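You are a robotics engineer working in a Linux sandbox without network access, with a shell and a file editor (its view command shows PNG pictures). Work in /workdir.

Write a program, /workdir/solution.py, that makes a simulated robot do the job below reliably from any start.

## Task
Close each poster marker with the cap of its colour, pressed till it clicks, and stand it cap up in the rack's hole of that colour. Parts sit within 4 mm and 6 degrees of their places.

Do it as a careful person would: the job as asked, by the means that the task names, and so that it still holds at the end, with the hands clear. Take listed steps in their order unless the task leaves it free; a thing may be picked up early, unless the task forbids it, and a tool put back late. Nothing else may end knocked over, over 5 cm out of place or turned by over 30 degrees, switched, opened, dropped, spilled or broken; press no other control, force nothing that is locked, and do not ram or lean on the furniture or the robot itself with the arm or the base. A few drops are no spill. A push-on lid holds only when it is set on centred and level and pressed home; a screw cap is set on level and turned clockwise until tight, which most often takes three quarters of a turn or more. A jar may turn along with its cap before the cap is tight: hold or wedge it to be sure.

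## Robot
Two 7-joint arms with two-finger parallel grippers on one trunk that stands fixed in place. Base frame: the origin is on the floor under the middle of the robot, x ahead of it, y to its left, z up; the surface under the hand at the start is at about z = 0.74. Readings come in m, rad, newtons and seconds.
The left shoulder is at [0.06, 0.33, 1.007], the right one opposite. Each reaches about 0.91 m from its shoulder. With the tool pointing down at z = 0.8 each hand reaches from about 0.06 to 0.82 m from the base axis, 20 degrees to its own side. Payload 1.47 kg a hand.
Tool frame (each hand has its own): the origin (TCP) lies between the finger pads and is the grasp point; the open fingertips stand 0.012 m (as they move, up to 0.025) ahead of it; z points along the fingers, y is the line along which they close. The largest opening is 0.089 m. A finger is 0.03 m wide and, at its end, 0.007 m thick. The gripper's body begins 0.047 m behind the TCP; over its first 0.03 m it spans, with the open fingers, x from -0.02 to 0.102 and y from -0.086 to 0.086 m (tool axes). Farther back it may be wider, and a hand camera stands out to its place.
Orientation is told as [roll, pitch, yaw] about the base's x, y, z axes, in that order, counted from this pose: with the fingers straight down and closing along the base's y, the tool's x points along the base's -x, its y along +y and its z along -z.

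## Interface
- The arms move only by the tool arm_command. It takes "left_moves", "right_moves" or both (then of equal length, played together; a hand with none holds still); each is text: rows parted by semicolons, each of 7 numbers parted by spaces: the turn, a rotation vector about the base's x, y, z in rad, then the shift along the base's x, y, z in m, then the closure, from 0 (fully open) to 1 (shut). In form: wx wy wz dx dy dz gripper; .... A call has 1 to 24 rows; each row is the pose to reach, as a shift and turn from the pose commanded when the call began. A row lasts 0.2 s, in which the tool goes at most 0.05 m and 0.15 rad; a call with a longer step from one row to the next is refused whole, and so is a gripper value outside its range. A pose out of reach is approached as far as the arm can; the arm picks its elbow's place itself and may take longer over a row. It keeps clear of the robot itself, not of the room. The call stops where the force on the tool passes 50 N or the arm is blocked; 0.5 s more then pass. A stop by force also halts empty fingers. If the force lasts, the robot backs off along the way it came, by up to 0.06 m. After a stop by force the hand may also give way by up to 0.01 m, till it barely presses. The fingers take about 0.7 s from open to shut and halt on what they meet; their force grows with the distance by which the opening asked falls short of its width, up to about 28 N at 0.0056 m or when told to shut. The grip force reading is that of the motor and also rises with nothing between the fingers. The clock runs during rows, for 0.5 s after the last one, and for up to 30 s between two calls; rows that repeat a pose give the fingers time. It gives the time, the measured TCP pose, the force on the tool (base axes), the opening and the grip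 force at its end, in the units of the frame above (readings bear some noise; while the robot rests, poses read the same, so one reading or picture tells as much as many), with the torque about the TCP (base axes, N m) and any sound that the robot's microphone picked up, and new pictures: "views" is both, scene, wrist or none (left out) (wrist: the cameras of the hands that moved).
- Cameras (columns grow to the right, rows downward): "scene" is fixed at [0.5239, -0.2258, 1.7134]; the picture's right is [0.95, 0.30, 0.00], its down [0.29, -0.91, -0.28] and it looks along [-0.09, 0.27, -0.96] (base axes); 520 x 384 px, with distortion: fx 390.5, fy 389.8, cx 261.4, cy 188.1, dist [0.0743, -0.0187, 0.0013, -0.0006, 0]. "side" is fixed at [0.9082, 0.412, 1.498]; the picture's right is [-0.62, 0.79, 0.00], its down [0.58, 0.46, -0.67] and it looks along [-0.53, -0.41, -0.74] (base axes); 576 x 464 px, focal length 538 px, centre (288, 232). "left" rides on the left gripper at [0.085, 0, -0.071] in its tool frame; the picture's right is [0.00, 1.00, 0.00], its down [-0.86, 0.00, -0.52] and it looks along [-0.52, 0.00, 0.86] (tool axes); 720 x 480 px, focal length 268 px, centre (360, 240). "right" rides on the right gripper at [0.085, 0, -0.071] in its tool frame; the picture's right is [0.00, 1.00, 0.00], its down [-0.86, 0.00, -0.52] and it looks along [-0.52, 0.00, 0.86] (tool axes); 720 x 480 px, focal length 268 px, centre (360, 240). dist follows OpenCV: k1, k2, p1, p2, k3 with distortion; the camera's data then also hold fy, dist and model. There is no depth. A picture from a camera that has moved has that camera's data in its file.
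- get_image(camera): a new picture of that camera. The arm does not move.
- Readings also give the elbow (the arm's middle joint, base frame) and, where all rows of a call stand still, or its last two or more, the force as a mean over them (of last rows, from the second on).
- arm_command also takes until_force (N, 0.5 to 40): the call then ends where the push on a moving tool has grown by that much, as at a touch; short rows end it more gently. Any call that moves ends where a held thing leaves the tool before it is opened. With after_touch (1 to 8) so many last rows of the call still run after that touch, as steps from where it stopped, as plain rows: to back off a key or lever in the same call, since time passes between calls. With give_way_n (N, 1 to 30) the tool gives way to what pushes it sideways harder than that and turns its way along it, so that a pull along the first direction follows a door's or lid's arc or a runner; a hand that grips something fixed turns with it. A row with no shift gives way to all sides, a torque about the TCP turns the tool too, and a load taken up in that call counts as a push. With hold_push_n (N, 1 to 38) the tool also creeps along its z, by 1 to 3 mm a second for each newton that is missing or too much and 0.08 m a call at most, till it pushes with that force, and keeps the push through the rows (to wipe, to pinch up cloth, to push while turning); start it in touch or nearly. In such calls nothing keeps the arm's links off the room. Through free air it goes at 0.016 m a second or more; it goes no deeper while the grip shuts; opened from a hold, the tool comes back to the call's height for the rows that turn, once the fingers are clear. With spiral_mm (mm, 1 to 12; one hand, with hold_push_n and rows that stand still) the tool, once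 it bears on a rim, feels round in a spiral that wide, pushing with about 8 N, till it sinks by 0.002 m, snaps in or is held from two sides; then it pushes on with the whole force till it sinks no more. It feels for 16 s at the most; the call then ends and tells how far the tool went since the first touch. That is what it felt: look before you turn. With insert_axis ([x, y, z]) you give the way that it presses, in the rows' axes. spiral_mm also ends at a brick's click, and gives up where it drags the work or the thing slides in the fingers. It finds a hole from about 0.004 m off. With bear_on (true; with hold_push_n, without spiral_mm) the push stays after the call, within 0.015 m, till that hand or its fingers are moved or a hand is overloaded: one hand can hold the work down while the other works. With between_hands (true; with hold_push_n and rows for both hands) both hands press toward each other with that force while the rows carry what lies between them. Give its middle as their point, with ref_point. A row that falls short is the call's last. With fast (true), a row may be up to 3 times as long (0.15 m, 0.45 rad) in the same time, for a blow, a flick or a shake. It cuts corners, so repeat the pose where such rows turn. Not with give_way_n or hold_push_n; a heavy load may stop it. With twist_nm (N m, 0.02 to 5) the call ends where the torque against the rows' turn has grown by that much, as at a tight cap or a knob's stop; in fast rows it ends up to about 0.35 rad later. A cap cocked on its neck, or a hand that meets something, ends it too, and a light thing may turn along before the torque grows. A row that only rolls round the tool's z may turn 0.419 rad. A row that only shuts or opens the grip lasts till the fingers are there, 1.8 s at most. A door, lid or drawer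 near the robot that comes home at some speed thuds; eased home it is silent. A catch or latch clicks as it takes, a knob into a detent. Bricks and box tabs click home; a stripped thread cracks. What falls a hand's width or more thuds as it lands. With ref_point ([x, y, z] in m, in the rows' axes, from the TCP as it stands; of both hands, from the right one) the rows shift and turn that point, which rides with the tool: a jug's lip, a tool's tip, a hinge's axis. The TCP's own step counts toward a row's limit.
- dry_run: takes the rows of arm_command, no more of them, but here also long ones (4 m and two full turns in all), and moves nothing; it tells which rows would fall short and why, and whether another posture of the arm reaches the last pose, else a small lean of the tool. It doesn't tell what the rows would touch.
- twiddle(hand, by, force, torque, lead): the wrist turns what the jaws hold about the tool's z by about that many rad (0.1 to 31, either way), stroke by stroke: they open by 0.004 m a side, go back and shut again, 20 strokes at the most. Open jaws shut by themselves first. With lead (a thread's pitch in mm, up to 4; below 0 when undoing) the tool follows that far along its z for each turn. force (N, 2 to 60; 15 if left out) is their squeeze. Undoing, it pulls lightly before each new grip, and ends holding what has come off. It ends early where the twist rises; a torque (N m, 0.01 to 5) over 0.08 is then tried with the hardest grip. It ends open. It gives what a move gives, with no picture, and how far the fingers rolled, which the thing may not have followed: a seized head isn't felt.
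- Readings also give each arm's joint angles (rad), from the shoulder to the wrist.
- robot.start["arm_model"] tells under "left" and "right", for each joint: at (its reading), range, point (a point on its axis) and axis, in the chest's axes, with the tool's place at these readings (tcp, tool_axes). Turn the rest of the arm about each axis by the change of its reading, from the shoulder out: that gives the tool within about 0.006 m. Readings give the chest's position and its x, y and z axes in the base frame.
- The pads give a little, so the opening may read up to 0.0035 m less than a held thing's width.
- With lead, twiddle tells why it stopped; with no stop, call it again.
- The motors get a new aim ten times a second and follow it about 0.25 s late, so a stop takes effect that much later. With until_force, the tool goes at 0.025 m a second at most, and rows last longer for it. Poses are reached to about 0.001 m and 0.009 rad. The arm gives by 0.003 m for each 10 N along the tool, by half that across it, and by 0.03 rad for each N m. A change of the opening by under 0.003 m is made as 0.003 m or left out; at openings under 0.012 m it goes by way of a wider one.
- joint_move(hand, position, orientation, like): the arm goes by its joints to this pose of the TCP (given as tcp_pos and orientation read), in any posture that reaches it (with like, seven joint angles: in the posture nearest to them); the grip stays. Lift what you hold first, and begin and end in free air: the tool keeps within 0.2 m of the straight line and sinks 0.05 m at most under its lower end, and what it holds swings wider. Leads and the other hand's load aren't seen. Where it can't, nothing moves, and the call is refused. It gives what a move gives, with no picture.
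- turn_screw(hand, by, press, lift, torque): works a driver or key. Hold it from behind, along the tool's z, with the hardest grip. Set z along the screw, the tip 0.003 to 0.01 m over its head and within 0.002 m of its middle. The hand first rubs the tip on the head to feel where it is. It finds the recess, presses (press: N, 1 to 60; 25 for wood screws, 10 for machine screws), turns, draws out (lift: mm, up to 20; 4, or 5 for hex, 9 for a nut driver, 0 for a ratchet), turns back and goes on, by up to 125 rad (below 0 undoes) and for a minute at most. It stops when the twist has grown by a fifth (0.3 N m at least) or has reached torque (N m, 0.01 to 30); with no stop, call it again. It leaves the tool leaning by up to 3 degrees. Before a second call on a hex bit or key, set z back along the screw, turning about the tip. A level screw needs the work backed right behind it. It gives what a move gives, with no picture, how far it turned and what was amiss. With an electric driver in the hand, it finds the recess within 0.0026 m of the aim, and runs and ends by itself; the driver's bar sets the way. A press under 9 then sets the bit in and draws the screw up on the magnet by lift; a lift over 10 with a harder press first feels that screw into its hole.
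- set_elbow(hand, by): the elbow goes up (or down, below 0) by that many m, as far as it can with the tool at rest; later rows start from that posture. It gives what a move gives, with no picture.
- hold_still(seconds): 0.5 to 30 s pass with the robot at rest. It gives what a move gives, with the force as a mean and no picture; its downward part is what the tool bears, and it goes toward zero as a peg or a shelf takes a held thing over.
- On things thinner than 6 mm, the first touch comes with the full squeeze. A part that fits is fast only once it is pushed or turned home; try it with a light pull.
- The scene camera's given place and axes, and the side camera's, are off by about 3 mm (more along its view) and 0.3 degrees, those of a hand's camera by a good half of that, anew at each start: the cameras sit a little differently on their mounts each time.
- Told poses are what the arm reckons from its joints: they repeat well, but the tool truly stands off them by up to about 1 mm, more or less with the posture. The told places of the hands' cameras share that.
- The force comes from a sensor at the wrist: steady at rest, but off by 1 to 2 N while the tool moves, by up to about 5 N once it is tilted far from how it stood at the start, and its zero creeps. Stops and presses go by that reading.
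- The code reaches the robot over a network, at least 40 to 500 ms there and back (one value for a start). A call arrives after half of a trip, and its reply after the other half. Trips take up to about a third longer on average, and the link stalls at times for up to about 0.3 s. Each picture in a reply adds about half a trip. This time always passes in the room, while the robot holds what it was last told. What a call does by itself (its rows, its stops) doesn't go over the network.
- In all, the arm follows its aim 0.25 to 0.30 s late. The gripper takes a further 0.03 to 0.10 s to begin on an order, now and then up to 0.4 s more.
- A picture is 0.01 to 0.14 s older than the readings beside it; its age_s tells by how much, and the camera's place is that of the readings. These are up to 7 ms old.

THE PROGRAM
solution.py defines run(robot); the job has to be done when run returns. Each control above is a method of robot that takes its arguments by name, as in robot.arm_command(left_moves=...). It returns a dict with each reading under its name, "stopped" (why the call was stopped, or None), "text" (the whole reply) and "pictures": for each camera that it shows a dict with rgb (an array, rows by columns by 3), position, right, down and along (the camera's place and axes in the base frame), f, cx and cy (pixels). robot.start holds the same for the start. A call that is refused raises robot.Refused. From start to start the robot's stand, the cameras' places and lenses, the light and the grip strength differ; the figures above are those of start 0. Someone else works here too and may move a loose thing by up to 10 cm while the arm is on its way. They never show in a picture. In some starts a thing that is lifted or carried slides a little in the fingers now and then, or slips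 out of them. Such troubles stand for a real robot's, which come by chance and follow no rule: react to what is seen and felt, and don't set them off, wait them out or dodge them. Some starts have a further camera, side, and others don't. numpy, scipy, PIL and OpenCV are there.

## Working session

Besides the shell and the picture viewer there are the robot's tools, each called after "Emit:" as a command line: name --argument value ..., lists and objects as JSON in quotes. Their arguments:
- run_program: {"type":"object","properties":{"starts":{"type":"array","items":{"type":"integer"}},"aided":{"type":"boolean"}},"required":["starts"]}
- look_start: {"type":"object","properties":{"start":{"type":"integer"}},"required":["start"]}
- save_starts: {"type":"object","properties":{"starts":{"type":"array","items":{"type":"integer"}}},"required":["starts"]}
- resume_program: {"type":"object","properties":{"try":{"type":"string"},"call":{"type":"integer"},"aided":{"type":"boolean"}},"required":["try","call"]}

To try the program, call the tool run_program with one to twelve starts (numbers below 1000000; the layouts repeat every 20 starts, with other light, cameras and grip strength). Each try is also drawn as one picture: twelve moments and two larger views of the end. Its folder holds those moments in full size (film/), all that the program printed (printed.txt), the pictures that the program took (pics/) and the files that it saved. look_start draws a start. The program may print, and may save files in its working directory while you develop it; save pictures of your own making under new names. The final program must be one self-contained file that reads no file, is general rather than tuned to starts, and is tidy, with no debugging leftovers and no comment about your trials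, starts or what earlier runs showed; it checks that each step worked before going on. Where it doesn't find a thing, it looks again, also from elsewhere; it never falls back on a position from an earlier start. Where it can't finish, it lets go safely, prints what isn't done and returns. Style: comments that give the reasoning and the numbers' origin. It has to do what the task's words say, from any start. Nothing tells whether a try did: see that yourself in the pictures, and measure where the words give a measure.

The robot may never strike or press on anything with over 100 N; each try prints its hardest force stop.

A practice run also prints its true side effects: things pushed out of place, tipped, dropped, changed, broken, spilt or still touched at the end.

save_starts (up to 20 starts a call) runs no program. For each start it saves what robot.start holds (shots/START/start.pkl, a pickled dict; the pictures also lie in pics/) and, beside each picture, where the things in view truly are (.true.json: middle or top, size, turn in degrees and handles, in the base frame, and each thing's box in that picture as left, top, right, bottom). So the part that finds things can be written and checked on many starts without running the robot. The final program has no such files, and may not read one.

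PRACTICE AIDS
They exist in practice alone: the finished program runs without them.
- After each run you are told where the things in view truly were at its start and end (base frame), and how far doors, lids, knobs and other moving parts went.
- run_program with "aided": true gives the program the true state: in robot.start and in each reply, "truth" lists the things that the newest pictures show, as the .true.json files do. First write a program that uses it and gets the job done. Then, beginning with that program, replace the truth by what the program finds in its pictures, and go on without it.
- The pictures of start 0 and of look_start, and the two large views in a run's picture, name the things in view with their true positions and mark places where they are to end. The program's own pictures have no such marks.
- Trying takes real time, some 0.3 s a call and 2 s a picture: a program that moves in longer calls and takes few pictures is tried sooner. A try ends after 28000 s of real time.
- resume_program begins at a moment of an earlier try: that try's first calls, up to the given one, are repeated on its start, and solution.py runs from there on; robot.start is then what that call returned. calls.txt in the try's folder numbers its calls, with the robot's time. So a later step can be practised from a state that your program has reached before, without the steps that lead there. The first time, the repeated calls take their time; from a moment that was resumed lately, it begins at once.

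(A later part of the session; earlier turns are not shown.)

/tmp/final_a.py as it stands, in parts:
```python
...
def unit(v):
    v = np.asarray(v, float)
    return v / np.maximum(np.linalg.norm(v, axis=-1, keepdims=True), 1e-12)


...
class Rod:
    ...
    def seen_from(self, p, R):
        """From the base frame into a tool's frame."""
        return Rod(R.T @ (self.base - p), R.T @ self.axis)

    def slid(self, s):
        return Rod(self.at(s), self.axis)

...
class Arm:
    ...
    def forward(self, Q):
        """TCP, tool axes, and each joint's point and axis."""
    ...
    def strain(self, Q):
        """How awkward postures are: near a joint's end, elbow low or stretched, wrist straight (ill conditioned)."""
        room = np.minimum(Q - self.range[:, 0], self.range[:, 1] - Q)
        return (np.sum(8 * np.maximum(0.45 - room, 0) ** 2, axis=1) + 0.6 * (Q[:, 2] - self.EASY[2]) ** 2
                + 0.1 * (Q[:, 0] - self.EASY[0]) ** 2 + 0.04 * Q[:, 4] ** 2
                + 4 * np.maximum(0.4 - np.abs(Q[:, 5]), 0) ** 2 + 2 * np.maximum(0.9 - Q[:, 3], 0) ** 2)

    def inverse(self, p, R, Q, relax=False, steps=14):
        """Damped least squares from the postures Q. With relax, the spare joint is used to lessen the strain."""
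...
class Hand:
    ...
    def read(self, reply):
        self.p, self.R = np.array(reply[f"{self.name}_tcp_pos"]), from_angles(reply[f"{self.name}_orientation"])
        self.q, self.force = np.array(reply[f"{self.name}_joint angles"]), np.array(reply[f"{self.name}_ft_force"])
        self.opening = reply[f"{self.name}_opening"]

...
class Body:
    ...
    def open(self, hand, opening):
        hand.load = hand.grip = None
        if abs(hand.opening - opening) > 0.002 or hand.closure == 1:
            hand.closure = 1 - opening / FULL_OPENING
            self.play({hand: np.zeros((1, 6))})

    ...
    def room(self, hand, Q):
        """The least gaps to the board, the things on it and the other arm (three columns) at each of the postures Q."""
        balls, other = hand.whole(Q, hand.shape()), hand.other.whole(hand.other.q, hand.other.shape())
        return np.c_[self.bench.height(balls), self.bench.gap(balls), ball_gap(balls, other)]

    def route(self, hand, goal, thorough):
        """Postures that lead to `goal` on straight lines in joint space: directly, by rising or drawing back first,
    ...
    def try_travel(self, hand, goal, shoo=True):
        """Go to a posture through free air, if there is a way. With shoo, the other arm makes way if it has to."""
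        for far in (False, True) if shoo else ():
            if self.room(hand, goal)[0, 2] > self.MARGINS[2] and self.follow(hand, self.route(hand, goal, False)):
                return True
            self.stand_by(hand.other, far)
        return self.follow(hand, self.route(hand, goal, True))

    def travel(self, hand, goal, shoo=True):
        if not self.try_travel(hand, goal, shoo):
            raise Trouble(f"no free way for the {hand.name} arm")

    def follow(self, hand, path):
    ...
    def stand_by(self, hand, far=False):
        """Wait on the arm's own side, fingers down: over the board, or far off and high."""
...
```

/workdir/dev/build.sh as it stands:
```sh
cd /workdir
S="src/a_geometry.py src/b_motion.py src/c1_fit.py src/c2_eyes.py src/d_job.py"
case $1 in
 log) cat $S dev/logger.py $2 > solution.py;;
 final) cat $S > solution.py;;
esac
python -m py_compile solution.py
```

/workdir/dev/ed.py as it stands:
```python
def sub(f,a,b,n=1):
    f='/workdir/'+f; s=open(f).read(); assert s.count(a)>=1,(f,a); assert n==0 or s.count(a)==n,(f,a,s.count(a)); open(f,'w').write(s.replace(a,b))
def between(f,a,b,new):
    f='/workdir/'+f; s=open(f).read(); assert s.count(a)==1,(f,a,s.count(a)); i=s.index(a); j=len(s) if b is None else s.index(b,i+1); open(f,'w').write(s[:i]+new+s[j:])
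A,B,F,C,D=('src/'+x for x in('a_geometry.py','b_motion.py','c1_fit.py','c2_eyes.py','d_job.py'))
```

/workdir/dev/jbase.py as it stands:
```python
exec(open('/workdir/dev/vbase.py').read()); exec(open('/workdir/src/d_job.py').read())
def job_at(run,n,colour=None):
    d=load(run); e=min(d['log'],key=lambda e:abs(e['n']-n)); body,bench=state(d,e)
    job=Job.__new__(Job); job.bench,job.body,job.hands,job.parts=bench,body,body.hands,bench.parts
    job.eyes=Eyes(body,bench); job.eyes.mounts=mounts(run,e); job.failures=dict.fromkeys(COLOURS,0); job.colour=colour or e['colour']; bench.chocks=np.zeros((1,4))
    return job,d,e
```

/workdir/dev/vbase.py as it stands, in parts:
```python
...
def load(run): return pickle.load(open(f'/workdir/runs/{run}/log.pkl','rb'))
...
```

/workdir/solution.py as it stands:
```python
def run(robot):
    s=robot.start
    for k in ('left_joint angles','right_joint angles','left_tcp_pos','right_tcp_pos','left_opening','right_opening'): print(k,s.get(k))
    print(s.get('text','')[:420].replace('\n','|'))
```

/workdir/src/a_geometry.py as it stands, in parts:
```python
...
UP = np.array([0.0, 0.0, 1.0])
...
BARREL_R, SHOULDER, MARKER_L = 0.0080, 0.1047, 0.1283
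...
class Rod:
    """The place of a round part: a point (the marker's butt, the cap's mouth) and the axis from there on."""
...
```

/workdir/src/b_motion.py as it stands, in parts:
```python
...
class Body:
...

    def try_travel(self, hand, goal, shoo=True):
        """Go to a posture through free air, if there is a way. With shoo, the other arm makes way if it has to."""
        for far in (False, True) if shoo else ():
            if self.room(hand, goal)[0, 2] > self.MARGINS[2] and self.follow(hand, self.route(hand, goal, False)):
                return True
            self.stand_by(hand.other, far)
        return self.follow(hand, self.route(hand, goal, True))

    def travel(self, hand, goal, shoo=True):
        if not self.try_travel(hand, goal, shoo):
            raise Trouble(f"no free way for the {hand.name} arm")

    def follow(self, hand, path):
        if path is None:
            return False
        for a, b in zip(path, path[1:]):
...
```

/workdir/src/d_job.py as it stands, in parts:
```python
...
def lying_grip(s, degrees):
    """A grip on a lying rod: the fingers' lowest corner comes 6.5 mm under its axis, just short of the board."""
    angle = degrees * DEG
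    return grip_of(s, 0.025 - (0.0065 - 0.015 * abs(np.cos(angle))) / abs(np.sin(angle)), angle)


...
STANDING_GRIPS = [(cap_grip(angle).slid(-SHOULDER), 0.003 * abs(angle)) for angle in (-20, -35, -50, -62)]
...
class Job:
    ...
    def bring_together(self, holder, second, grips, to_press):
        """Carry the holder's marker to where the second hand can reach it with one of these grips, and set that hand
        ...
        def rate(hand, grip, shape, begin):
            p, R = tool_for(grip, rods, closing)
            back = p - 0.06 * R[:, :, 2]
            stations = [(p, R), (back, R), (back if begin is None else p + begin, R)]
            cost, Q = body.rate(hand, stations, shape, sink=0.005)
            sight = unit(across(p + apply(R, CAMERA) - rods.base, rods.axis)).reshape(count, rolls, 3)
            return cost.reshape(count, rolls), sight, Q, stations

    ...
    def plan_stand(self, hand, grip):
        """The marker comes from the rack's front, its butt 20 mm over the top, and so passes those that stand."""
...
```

Emit:
resume_program --try "runs/022_start848" --call 505

```text
start 848: the program ran to its end; ended at 762 s after 0 calls; force stops 0; side effects: poster purple/cap is still touched; picture: runs/025_start848/film.png
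truly, at the start (base frame, m): red poster marker middle [0.644, -0.369, 0.757], turned 90.0 degrees; orange poster marker middle [0.644, 0.106, 0.757], turned 90.0 degrees; yellow poster marker middle [0.644, -0.269, 0.757], turned 90.0 degrees; green poster marker middle [0.644, 0.198, 0.757], turned 90.0 degrees; blue poster marker middle [0.644, 0.06, 0.757], turned 90.0 degrees; purple poster marker middle [0.626, -0.319, 0.757], turned 90.0 degrees; black poster marker middle [0.626, 0.152, 0.757], turned 90.0 degrees; red poster marker cap middle [0.59, -0.064, 0.766], turned 90.0 degrees; orange poster marker cap middle [0.645, -0.172, 0.766], turned 90.0 degrees; yellow poster marker cap middle [0.645, -0.028, 0.766], turned 90.0 degrees; green poster marker cap middle [0.59, -0.136, 0.766], turned 90.0 degrees; blue poster marker cap middle [0.59, -0.208, 0.766], turned 90.0 degrees; purple poster marker cap middle [0.59, 0.008, 0.766], turned 90.0 degrees; black poster marker cap middle [0.645, -0.1, 0.766], turned 90.0 degrees; marker work board middle [0.69, -0.1, 0.746], turned -90.0 degrees
truly, at the end (base frame, m): red poster marker middle [0.784, 0.014, 0.825], turned 176.0 degrees; orange poster marker middle [0.784, -0.023, 0.825], turned 45.0 degrees; yellow poster marker middle [0.784, -0.062, 0.825], turned -177.0 degrees; green poster marker middle [0.784, -0.099, 0.825], turned 162.0 degrees; blue poster marker middle [0.785, -0.137, 0.825], turned -19.0 degrees; purple poster marker middle [0.581, -0.144, 0.869], turned -153.0 degrees; black poster marker middle [0.626, 0.152, 0.757], turned 90.0 degrees; red poster marker cap middle [0.784, 0.014, 0.882], turned 45.0 degrees; orange poster marker cap middle [0.784, -0.023, 0.882],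 turned 5.0 degrees; yellow poster marker cap middle [0.784, -0.062, 0.882], turned 145.0 degrees; green poster marker cap middle [0.784, -0.099, 0.882], turned 129.0 degrees; blue poster marker cap middle [0.785, -0.137, 0.882], turned 110.0 degrees; purple poster marker cap middle [0.61, -0.14, 0.918], turned 91.0 degrees; black poster marker cap middle [0.645, -0.099, 0.766], turned 90.0 degrees; marker work board middle [0.69, -0.099, 0.746], turned -90.0 degrees; marker rack middle [0.778, -0.099, 0.772], turned -90.0 degrees
left_joint angles [0.632, 0.944, 0.452, 0.817, -0.716, 1.391, -1.878]
right_joint angles [0.963, 1.176, -0.112, 1.04, -1.012, 1.979, 1.794]
left_tcp_pos [0.5999, -0.1431, 0.9396]
right_tcp_pos [0.5533, -0.0682, 0.8602]
left_opening 0.0176
right_opening 0.0336
time: 761.6|left_tcp_pos: [0.5999, -0.1431, 0.9396]|left_orientation: [0.07, -0.344, 0.237]|left_ft_force: [-0.3, -0.3, -0.4]|left_moment: [0.07, -0.07, -0.02]|left_opening: 0.0176|left_grip_force: 28.0|left_joint angles: [0.632, 0.944, 0.452, 0.817, -0.716, 1.391, -1.878]|left_elbow: [0.2598, 0.1549, 1.1409]|right_tcp_pos: [0.5533, -0.0682, 0.8602]|right_orientation: [1.433, 1.04, -2.997]|right_ft_force: [0.9, 0.5,
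```

```bash
cd /workdir; cat dev/vbase.py dev/fake.py dev/t_meet.py | cut -c1-220; grep -h "together \[" runs/01[59]*/notes.txt runs/02[013]*/notes.txt | python -c "
import sys,re,numpy as np
v=[]
for l in sys.stdin:
    g=re.findall(r'\[([-\d. ]+)\]',l); v.append([float(x) for x in (g[2]+' '+g[3]).split()])
v=np.array(v); print(len(v),'wrapped',((v[:,0]>0.95)&(v[:,4]<-0.8)).sum(), ((v[:,7]>0.95)&(v[:,11]<-0.8)).sum())"
```

```text
"""offline access to logged pictures"""
import pickle,glob,time,sys,os
exec(''.join(open('/workdir/src/'+f).read() for f in ('a_geometry.py','b_motion.py','c1_fit.py')))
if os.path.exists('/workdir/src/c2_eyes.py'): exec(open('/workdir/src/c2_eyes.py').read())
np.set_printoptions(precision=2,suppress=True,linewidth=200)
def load(run): return pickle.load(open(f'/workdir/runs/{run}/log.pkl','rb'))
class FakeRobot:
    class Refused(Exception): pass
    def __init__(s,start): s.start=start
def state(d,e):
    bench=Bench(); body=Body(FakeRobot(d['start']),bench)
    for h in body.hands: h.read(e['reading'])
    if 'parts' in e:
        bench.parts.clear()
        for k,(rod,racked) in e['parts'].items():
            p=bench.parts[k]=Part(*k); p.rod=Rod(*rod) if rod else None; p.racked=racked; p.fast=k[1]=='closed'
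        bench.rack=e['rack']; bench.floor=e['floor']
        if bench.rack: bench.middle=bench.rack[0]+[-0.11,0,-0.046]; bench.order=['black','purple','blue','green','yellow','orange','red']
        for h in body.hands:
            if h.name in e['held']: c,k,g=e['held'][h.name]; h.load=bench.parts[c,k]; h.grip=Rod(*g)
    return body,bench
def picture(e): return dict(e['pic'],rgb=cv2.imdecode(e['png'],1))
def robot_balls(body): return np.vstack([h.whole(h.q,h.shape(loaded=False))[0,-6:] for h in body.hands]+[placed(hand_balls(h.opening),h.p,h.R) for h in body.hands])
def view_of(body,e): return View(e['camera'],picture(e),body.hands)
def true_centre(e,part): return np.array(e['truth'][part.colour+' poster marker'+(' cap' if part.kind=='cap' else '')]['centre'])
def centre(part,rod): return rod.at(CAP_L/2 if part.kind=='cap' else 0.064)
def draw(view,items,k=2,cover=None):
    im=cv2.resize(np.clip(view.rgb,0,255).astype(np.uint8),None,fx=k,fy=k,interpolation=cv2.INTER_CUBIC)
    if cover is not None:
        m=cv2.resize((cover<8).astype(np.uint8),im.shape[1::-1],interpolation=0); cs,_=cv2.findContours(m,cv2.RETR_LIST,1); cv2.drawContours(im,cs,-1,(255,0,255),1)
    for px,w in items:
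        for p,a in zip(px,w):
            if np.abs(p).max()<3000: cv2.circle(im,tuple(int(round(v)) for v in (p+.5)*k-.5),1,(255,int(255*min(1,a*1.5)),0) if a>0 else (0,255,255),-1)
    return im
_sight=Eyes.sight
def _sight2(self,shape,view,reach):
    r=_sight(self,shape,view,reach); self.__dict__.setdefault('scores',[]).append(r[0].score); self.__dict__.setdefault('sightings',[]).append(r[1]); return r
Eyes.sight=_sight2
import re
def mounts(run,e):
    if 'mounts' in e: return e['mounts']
    m=re.search(r"\{'scene'.*\}",open(f'/workdir/runs/{run}/notes.txt').read())
    return {k:v*np.r_[[.001]*3,[DEG]*3] for k,v in eval(m[0].replace('array','np.array')).items()} if m else {}
"""kinematic fake robot: checks the planning logic without the simulator"""
import sys,pickle,os,json,time
os.makedirs('/tmp/fk',exist_ok=True); os.chdir('/tmp/fk')
exec(''.join(open('/workdir/'+f).read() for f in ('src/a_geometry.py','src/b_motion.py','dev/stub.py','src/d_job.py','dev/logger.py')))
n=int(sys.argv[1]); d=pickle.load(open(f'/workdir/shots/{n}/start.pkl','rb'))
import glob
tr={}
for f in glob.glob(f'/workdir/shots/{n}/**/*.true.json',recursive=True):
    j=json.load(open(f)); j=j if isinstance(j,list) else j.get('things',j)
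    for t in j: tr[t['name']]=t
d['truth']=list(tr.values()); d['pictures']={}
class Fake:
    class Refused(Exception): pass
    def __init__(s):
        s.start=d; s.arms={h:Arm(d['arm_model'][h],np.array(d['chest position']),np.array(d['chest axes'])) for h in HANDS}
        s.q={h:np.array(d[h+'_joint angles']) for h in HANDS}; s.o={h:.089 for h in HANDS}; s.t=0
    def rep(s,**k):
        r=dict(time=s.t,stopped=None,text='',**{}); r.update(k)
        for h in HANDS:
            p,R,_,_=s.arms[h].forward(s.q[h][None]); r.update({h+'_tcp_pos':p[0],h+'_orientation':to_angles(R[0]),h+'_joint angles':s.q[h],h+'_ft_force':[0,0,0],h+'_opening':s.o[h]})
        return r
    def joint_move(s,hand,position,orientation,like):
        s.t+=.85+1.2*np.abs(s.q[hand]-like).max(); s.q[hand]=np.array(like); return s.rep()
    def get_image(s,camera): return dict(pictures={camera:dict(rgb=np.zeros((2,2,3),np.uint8))})
    def hold_still(s,seconds): return s.rep()
    def arm_command(s,**k):
        st=None
        for h in HANDS:
            if h+'_moves' in k:
                rows=np.array([r.split() for r in k[h+'_moves'].split(';')],float); r=rows[-1].copy(); s.t+=.5+.2*len(rows)
                if 'until_force' in k and _S['tag'][-1]=='put_cap_on': r[3:6]*=(1-.006/np.linalg.norm(r[3:6])); st='as much as was asked'
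                if 'until_force' in k and _S['tag'][-1]=='bring_together': r[3:6]*=(1-.015/np.linalg.norm(r[3:6])); st='as much as was asked'
                p,R,_,_=s.arms[h].forward(s.q[h][None]); Q,ok=s.arms[h].inverse(p+r[3:6],turn(r[:3])@R,s.q[h][None]); s.q[h]=Q[0]
                if not ok[0]: _P('IK FAIL')
                s.o[h]=.089*(1-r[6]) if r[6]<1 else .017
        return s.rep(stopped=st,heard='snap' if _S['tag'] and _S['tag'][-1]=='press' else None)
Eyes.measure_held=lambda s,v:None
run(Fake())
print(open('notes.txt').read())
exec(open('/workdir/dev/vbase.py').read())
E1=[];T=[]
for run in sys.argv[1:]:
    d=load(run); L=d['log']
    for i,e in enumerate(L[:-1]):
        if not(e['tag'].endswith('put_cap_on') and e['camera']=='left' and L[i+1]['camera']=='right'): continue
        body,bench=state(d,e); eyes=Eyes(body,bench); V=[eyes.view(x['camera'],picture(x)) for x in L[i:i+2]]
        H,C=sorted(body.hands,key=lambda h:h.load.kind=='cap'); V.sort(key=lambda v:v.hand is C)
        m0,c0=H.rod,C.rod; tm,tc=true_centre(L[i+1],H.load),true_centre(L[i+1],C.load)
        t0=time.time(); eyes.measure_held(V)
        m,c=H.rod,C.rod
        s=(c0.base-m0.base)@m0.axis
        nib=m.at(s)-(tm+m0.axis*(s-.064)); mouth=c.base-(tc-c0.axis*.017); rel=mouth-nib
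        if os.environ.get('ALL') or np.linalg.norm(across(rel,m0.axis))>(.0016 if s<.14 else .003) or c.axis@c0.axis<np.cos(2*DEG) or e['colour']=='black': print(run[-1],i,e['colour'][:4],'gap %3.0f'%((s-.128)*1e3),np.ar
        if s<.14: E1.append(np.linalg.norm(across(rel,m0.axis))*1e3)
        if f'{run[-1]}:{i}' in os.environ.get('SHOW','').split():
            T.append(np.vstack([draw(v,[(px,w**.5) for sh,vv,px,w in eyes.sightings if vv is v],k=3,cover=eyes.cover(v,H.load))[a:b,880:1280] for v,a,b in zip(V,(0,500),(600,1150))]))
print(np.percentile(E1,[50,90,100]))
if T: cv2.imwrite('/tmp/m.png',np.hstack(T)[...,::-1])
189 wrapped 11 6
```

```bash
cd /workdir; cat > /tmp/e.py <<'EOF'
exec(open('/workdir/dev/ed.py').read())
sub(D,'''            cost, Q = body.rate(hand, stations, shape, sink=0.005)
''','''            cost, Q = body.rate(hand, stations, shape, sink=0.005)
            cost += 3 * np.maximum(hand.side * R[:, 1, 2], 0)     # a hand that comes from the far side crosses the arms
''')
between(B,'    def try_travel(self','    def travel(self','''    def try_travel(self, hand, goal, shoo=True):
        """Go to a posture through free air, if there is a way. With shoo, the other arm makes way if it has to; where
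        this one shuts it in, both draw back."""
        for far in (False, True) if shoo else ():
            if self.room(hand, goal)[0, 2] > self.MARGINS[2] and self.follow(hand, self.route(hand, goal, False)):
                return True
            self.stand_by(hand.other, far)
        path = self.route(hand, goal, True)
        if shoo and path is None:
            for either in (hand, hand.other, hand):
                self.stand_by(either, True)
            path = self.route(hand, goal, True)
        return self.follow(hand, path)

''')
EOF
python /tmp/e.py
cat > dev/t_stuck.py <<'EOF'
exec(open('/workdir/dev/jbase.py').read())
def fake(job):
    body=job.body
    def swing_to(hand,q):
        print('   swing',hand.name,q,'room',body.room(hand,q)[0]*1e3); setq(hand,q)
    body.swing_to=swing_to
def setq(h,q):
    h.q=np.array(q); p,R=h.arm.forward(h.q[None])[:2]; h.p,h.R=p[0],R[0]
if __name__=='__main__':
    d=load('023_start848'); n=[e['n'] for e in d['log'] if e.get('colour')=='purple' and 'stand' in e['tag'] and e['held']][0]
    for ql,qr in (([0.632, 0.944, 0.452, 0.817, -0.716, 1.391, -1.878],[0.963, 1.176, -0.112, 1.04, -1.012, 1.979, 1.794]),([0.569, 0.876, 0.433, 0.911, -0.852, 1.155, -1.986],[1.148, 1.077, -0.082, 1.403, -1.316, 1.623, 2.29])):
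        job,d,e=job_at('023_start848',n); L,Rr=job.hands; fake(job); part=job.parts['purple','closed']
        setq(L,ql); setq(Rr,qr); Rr.load=Rr.grip=None; L.load=part; L.opening=.0176; Rr.opening=.0336
        ax=unit(np.array([0.61,-0.14,0.918])-[0.581,-0.144,0.869]) if ql[0]>.6 else unit(np.array([0.676, -0.137, 0.964])-[0.658, -0.138, 0.91])
        c=np.array([0.581,-0.144,0.869] if ql[0]>.6 else [0.658, -0.138, 0.91])
        L.grip=Rod(c-.064*ax,ax).seen_from(L.p,L.R)
        print('room',job.body.room(L,L.q)*1e3,job.body.room(Rr,Rr.q)*1e3)
        plan=job.plan_stand(L,L.grip); print(plan.cost,plan.posture); t=time.time()
        print(job.body.try_travel(L,plan.posture),time.time()-t)
EOF
python dev/t_stuck.py
```

```text
room [[62.65 93.26 19.06]] [[66.34 68.91 19.06]]
0.5854307893120972 [ 0.9   0.91 -0.32  1.12 -0.51  0.43 -2.13]
   swing left [ 0.52  0.36  0.22  1.22 -0.7   1.15 -1.89] room [294.82 188.53  98.33]
   swing left [ 0.18 -0.41 -0.22  2.19 -0.09  1.35 -2.09] room [196.31 286.05  80.51]
   swing right [ 0.57  0.38 -0.17  1.62 -0.55  1.67  1.68] room [198.42 212.44 332.58]
   swing right [ 0.18 -0.41 -0.22  2.19 -0.09  1.35  1.57] room [277.14 396.07 524.06]
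   swing left [ 0.41  0.01 -0.24  1.82 -0.22  1.08 -2.13] room [194.21 193.21 492.68]
   swing left [ 0.64  0.44 -0.26  1.44 -0.35  0.8  -2.17] room [170.01  81.49 334.79]
   swing left [ 0.88  0.86 -0.28  1.07 -0.48  0.52 -2.21] room [114.65  44.85 147.71]
   swing left [ 0.9   0.91 -0.32  1.12 -0.51  0.43 -2.13] room [ 64.65  21.05 152.18]
True 2.1453301906585693
room [[98.52 71.39 59.67]] [[ 7.91 51.83 59.67]]
0.4709929277258585 [ 0.9   0.91 -0.33  1.12 -0.52  0.43 -2.12]
   swing left [ 0.62  0.91  0.44  0.71 -0.83  1.29 -2.08] room [148.52 118.17  51.84]
   swing left [ 0.76  0.91  0.05  0.92 -0.67  0.86 -2.1 ] room [86.   72.93 27.11]
   swing left [ 0.9   0.91 -0.33  1.12 -0.52  0.43 -2.12] room [64.65 21.05 16.11]
True 1.8209822177886963
```

```bash
cd /workdir; cat > /tmp/e.py <<'EOF'
exec(open('/workdir/dev/ed.py').read())
between(B,'    def try_travel(self','    def travel(self','''    def try_travel(self, hand, goal, shoo=True):
        """Go to a posture through free air, if there is a way. With shoo, the other arm makes way if it has to: first
        a little, then far; and where this one shuts it in, both draw back."""
        for k, in_the_way in enumerate(([hand.other], [hand.other], [hand, hand.other, hand]) if shoo else ()):
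            if self.room(hand, goal)[0, 2] > self.MARGINS[2] and self.follow(hand, self.route(hand, goal, k == 2)):
                return True
            for either in in_the_way:
                self.stand_by(either, far=k > 0)
        return self.follow(hand, self.route(hand, goal, True))

''')
EOF
python /tmp/e.py; python dev/t_stuck.py | tail -11
cat > dev/t_wrap.py <<'EOF'
"""replay logged meetings kinematically: does a plan exist, is it wrapped, is there a way"""
__name__='x'
exec(open('/workdir/dev/t_stuck.py').read())
res=[]
for run in sys.argv[1:]:
    d=load(run); Lg=d['log']; seen=set()
    for i,e in enumerate(Lg):
        kind='press' if 'put_cap_on' in e['tag'] else 'show' if 'show' in e['tag'] else None
        if not kind or (e['colour'],kind) in seen or not e['held']: continue
        seen.add((e['colour'],kind))
        job,_,_=job_at(run,e['n']); body=job.body
        body.swing_to=lambda h,q:setq(h,q)
        def glide(h,p,R=None,touch=None):
            if touch: p=p+0.015*UP
            setq(h,h.arm.inverse(p[None],(h.R if R is None else R)[None],h.q[None])[0][0]); return True
        body.glide=glide
        hs=job.hands
        holder=[h for h in hs if h.load and h.load.kind!='cap'][0]; second=holder.other
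        if kind=='press': grips=[(second.grip.slid(-SHOULDER),0.)]
        elif holder.held_at>.09: grips=[(lying_grip(.05,90),0.)]
        else: grips=sorted([(g,p+job.plan_stand(second,g).cost) for g,p in STANDING_GRIPS],key=lambda x:x[1])[:2]
        try:
            for h in (second,holder): body.stand_by(h)
            job.bring_together(holder,second,grips,kind=='press')
            res.append((kind,max(h.side*h.R[1,2] for h in hs),max(h.arm.strain(h.q[None])[0] for h in hs),max(h.q[0] for h in hs)))
        except Trouble as t: print(run,e['n'],kind,t)
for k in('press','show'):
    v=np.array([r[1:] for r in res if r[0]==k]); print(k,len(v),'cross',np.sort(v[:,0])[-5:],'strain',np.percentile(v[:,1],[50,90,100]),'q0',np.sort(v[:,2])[-5:])
EOF
time python dev/t_wrap.py 023_start848 019_start31 019_start33 020_start35 021_start37 015_start27 015_start28 015_start29
```

```text
room [[98.52 71.39 59.67]] [[ 7.91 51.83 59.67]]
0.4709929277258585 [ 0.9   0.91 -0.33  1.12 -0.52  0.43 -2.12]
   swing left [ 0.38  0.23  0.11  1.55 -0.47  1.25 -2.04] room [187.4  170.57  69.98]
   swing left [ 0.18 -0.41 -0.22  2.19 -0.09  1.35 -2.09] room [196.38 286.27  90.15]
   swing right [ 0.67  0.33 -0.15  1.8  -0.7   1.49  2.2 ] room [179.26 203.88 287.19]
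   swing right [ 0.19 -0.41 -0.23  2.19 -0.09  1.35  2.1 ] room [277.14 398.23 524.66]
   swing left [ 0.42  0.01 -0.24  1.82 -0.22  1.08 -2.13] room [194.26 193.71 492.36]
   swing left [ 0.65  0.44 -0.26  1.44 -0.36  0.8  -2.17] room [170.13  81.71 333.78]
   swing left [ 0.88  0.86 -0.28  1.07 -0.49  0.53 -2.2 ] room [114.65  44.85 145.71]
   swing left [ 0.9   0.91 -0.33  1.12 -0.52  0.43 -2.12] room [ 64.65  21.05 156.69]
True 2.0206210613250732
press 56 cross [-0.22 -0.22 -0.18 -0.14 -0.11] strain [0.06 0.08 0.1 ] q0 [0.8  0.81 0.81 0.88 0.96]
show 22 cross [-0.28 -0.23 -0.22 -0.22 -0.15] strain [0.06 0.08 0.09] q0 [0.68 0.68 0.74 0.78 0.78]
real	3m6.681s
user	2m22.913s
sys	0m23.612s
```

```bash
cd /workdir; sh dev/build.sh final; awk 'length>120' solution.py; cp solution.py /tmp/final_b.py
```

```text
(no output)
```

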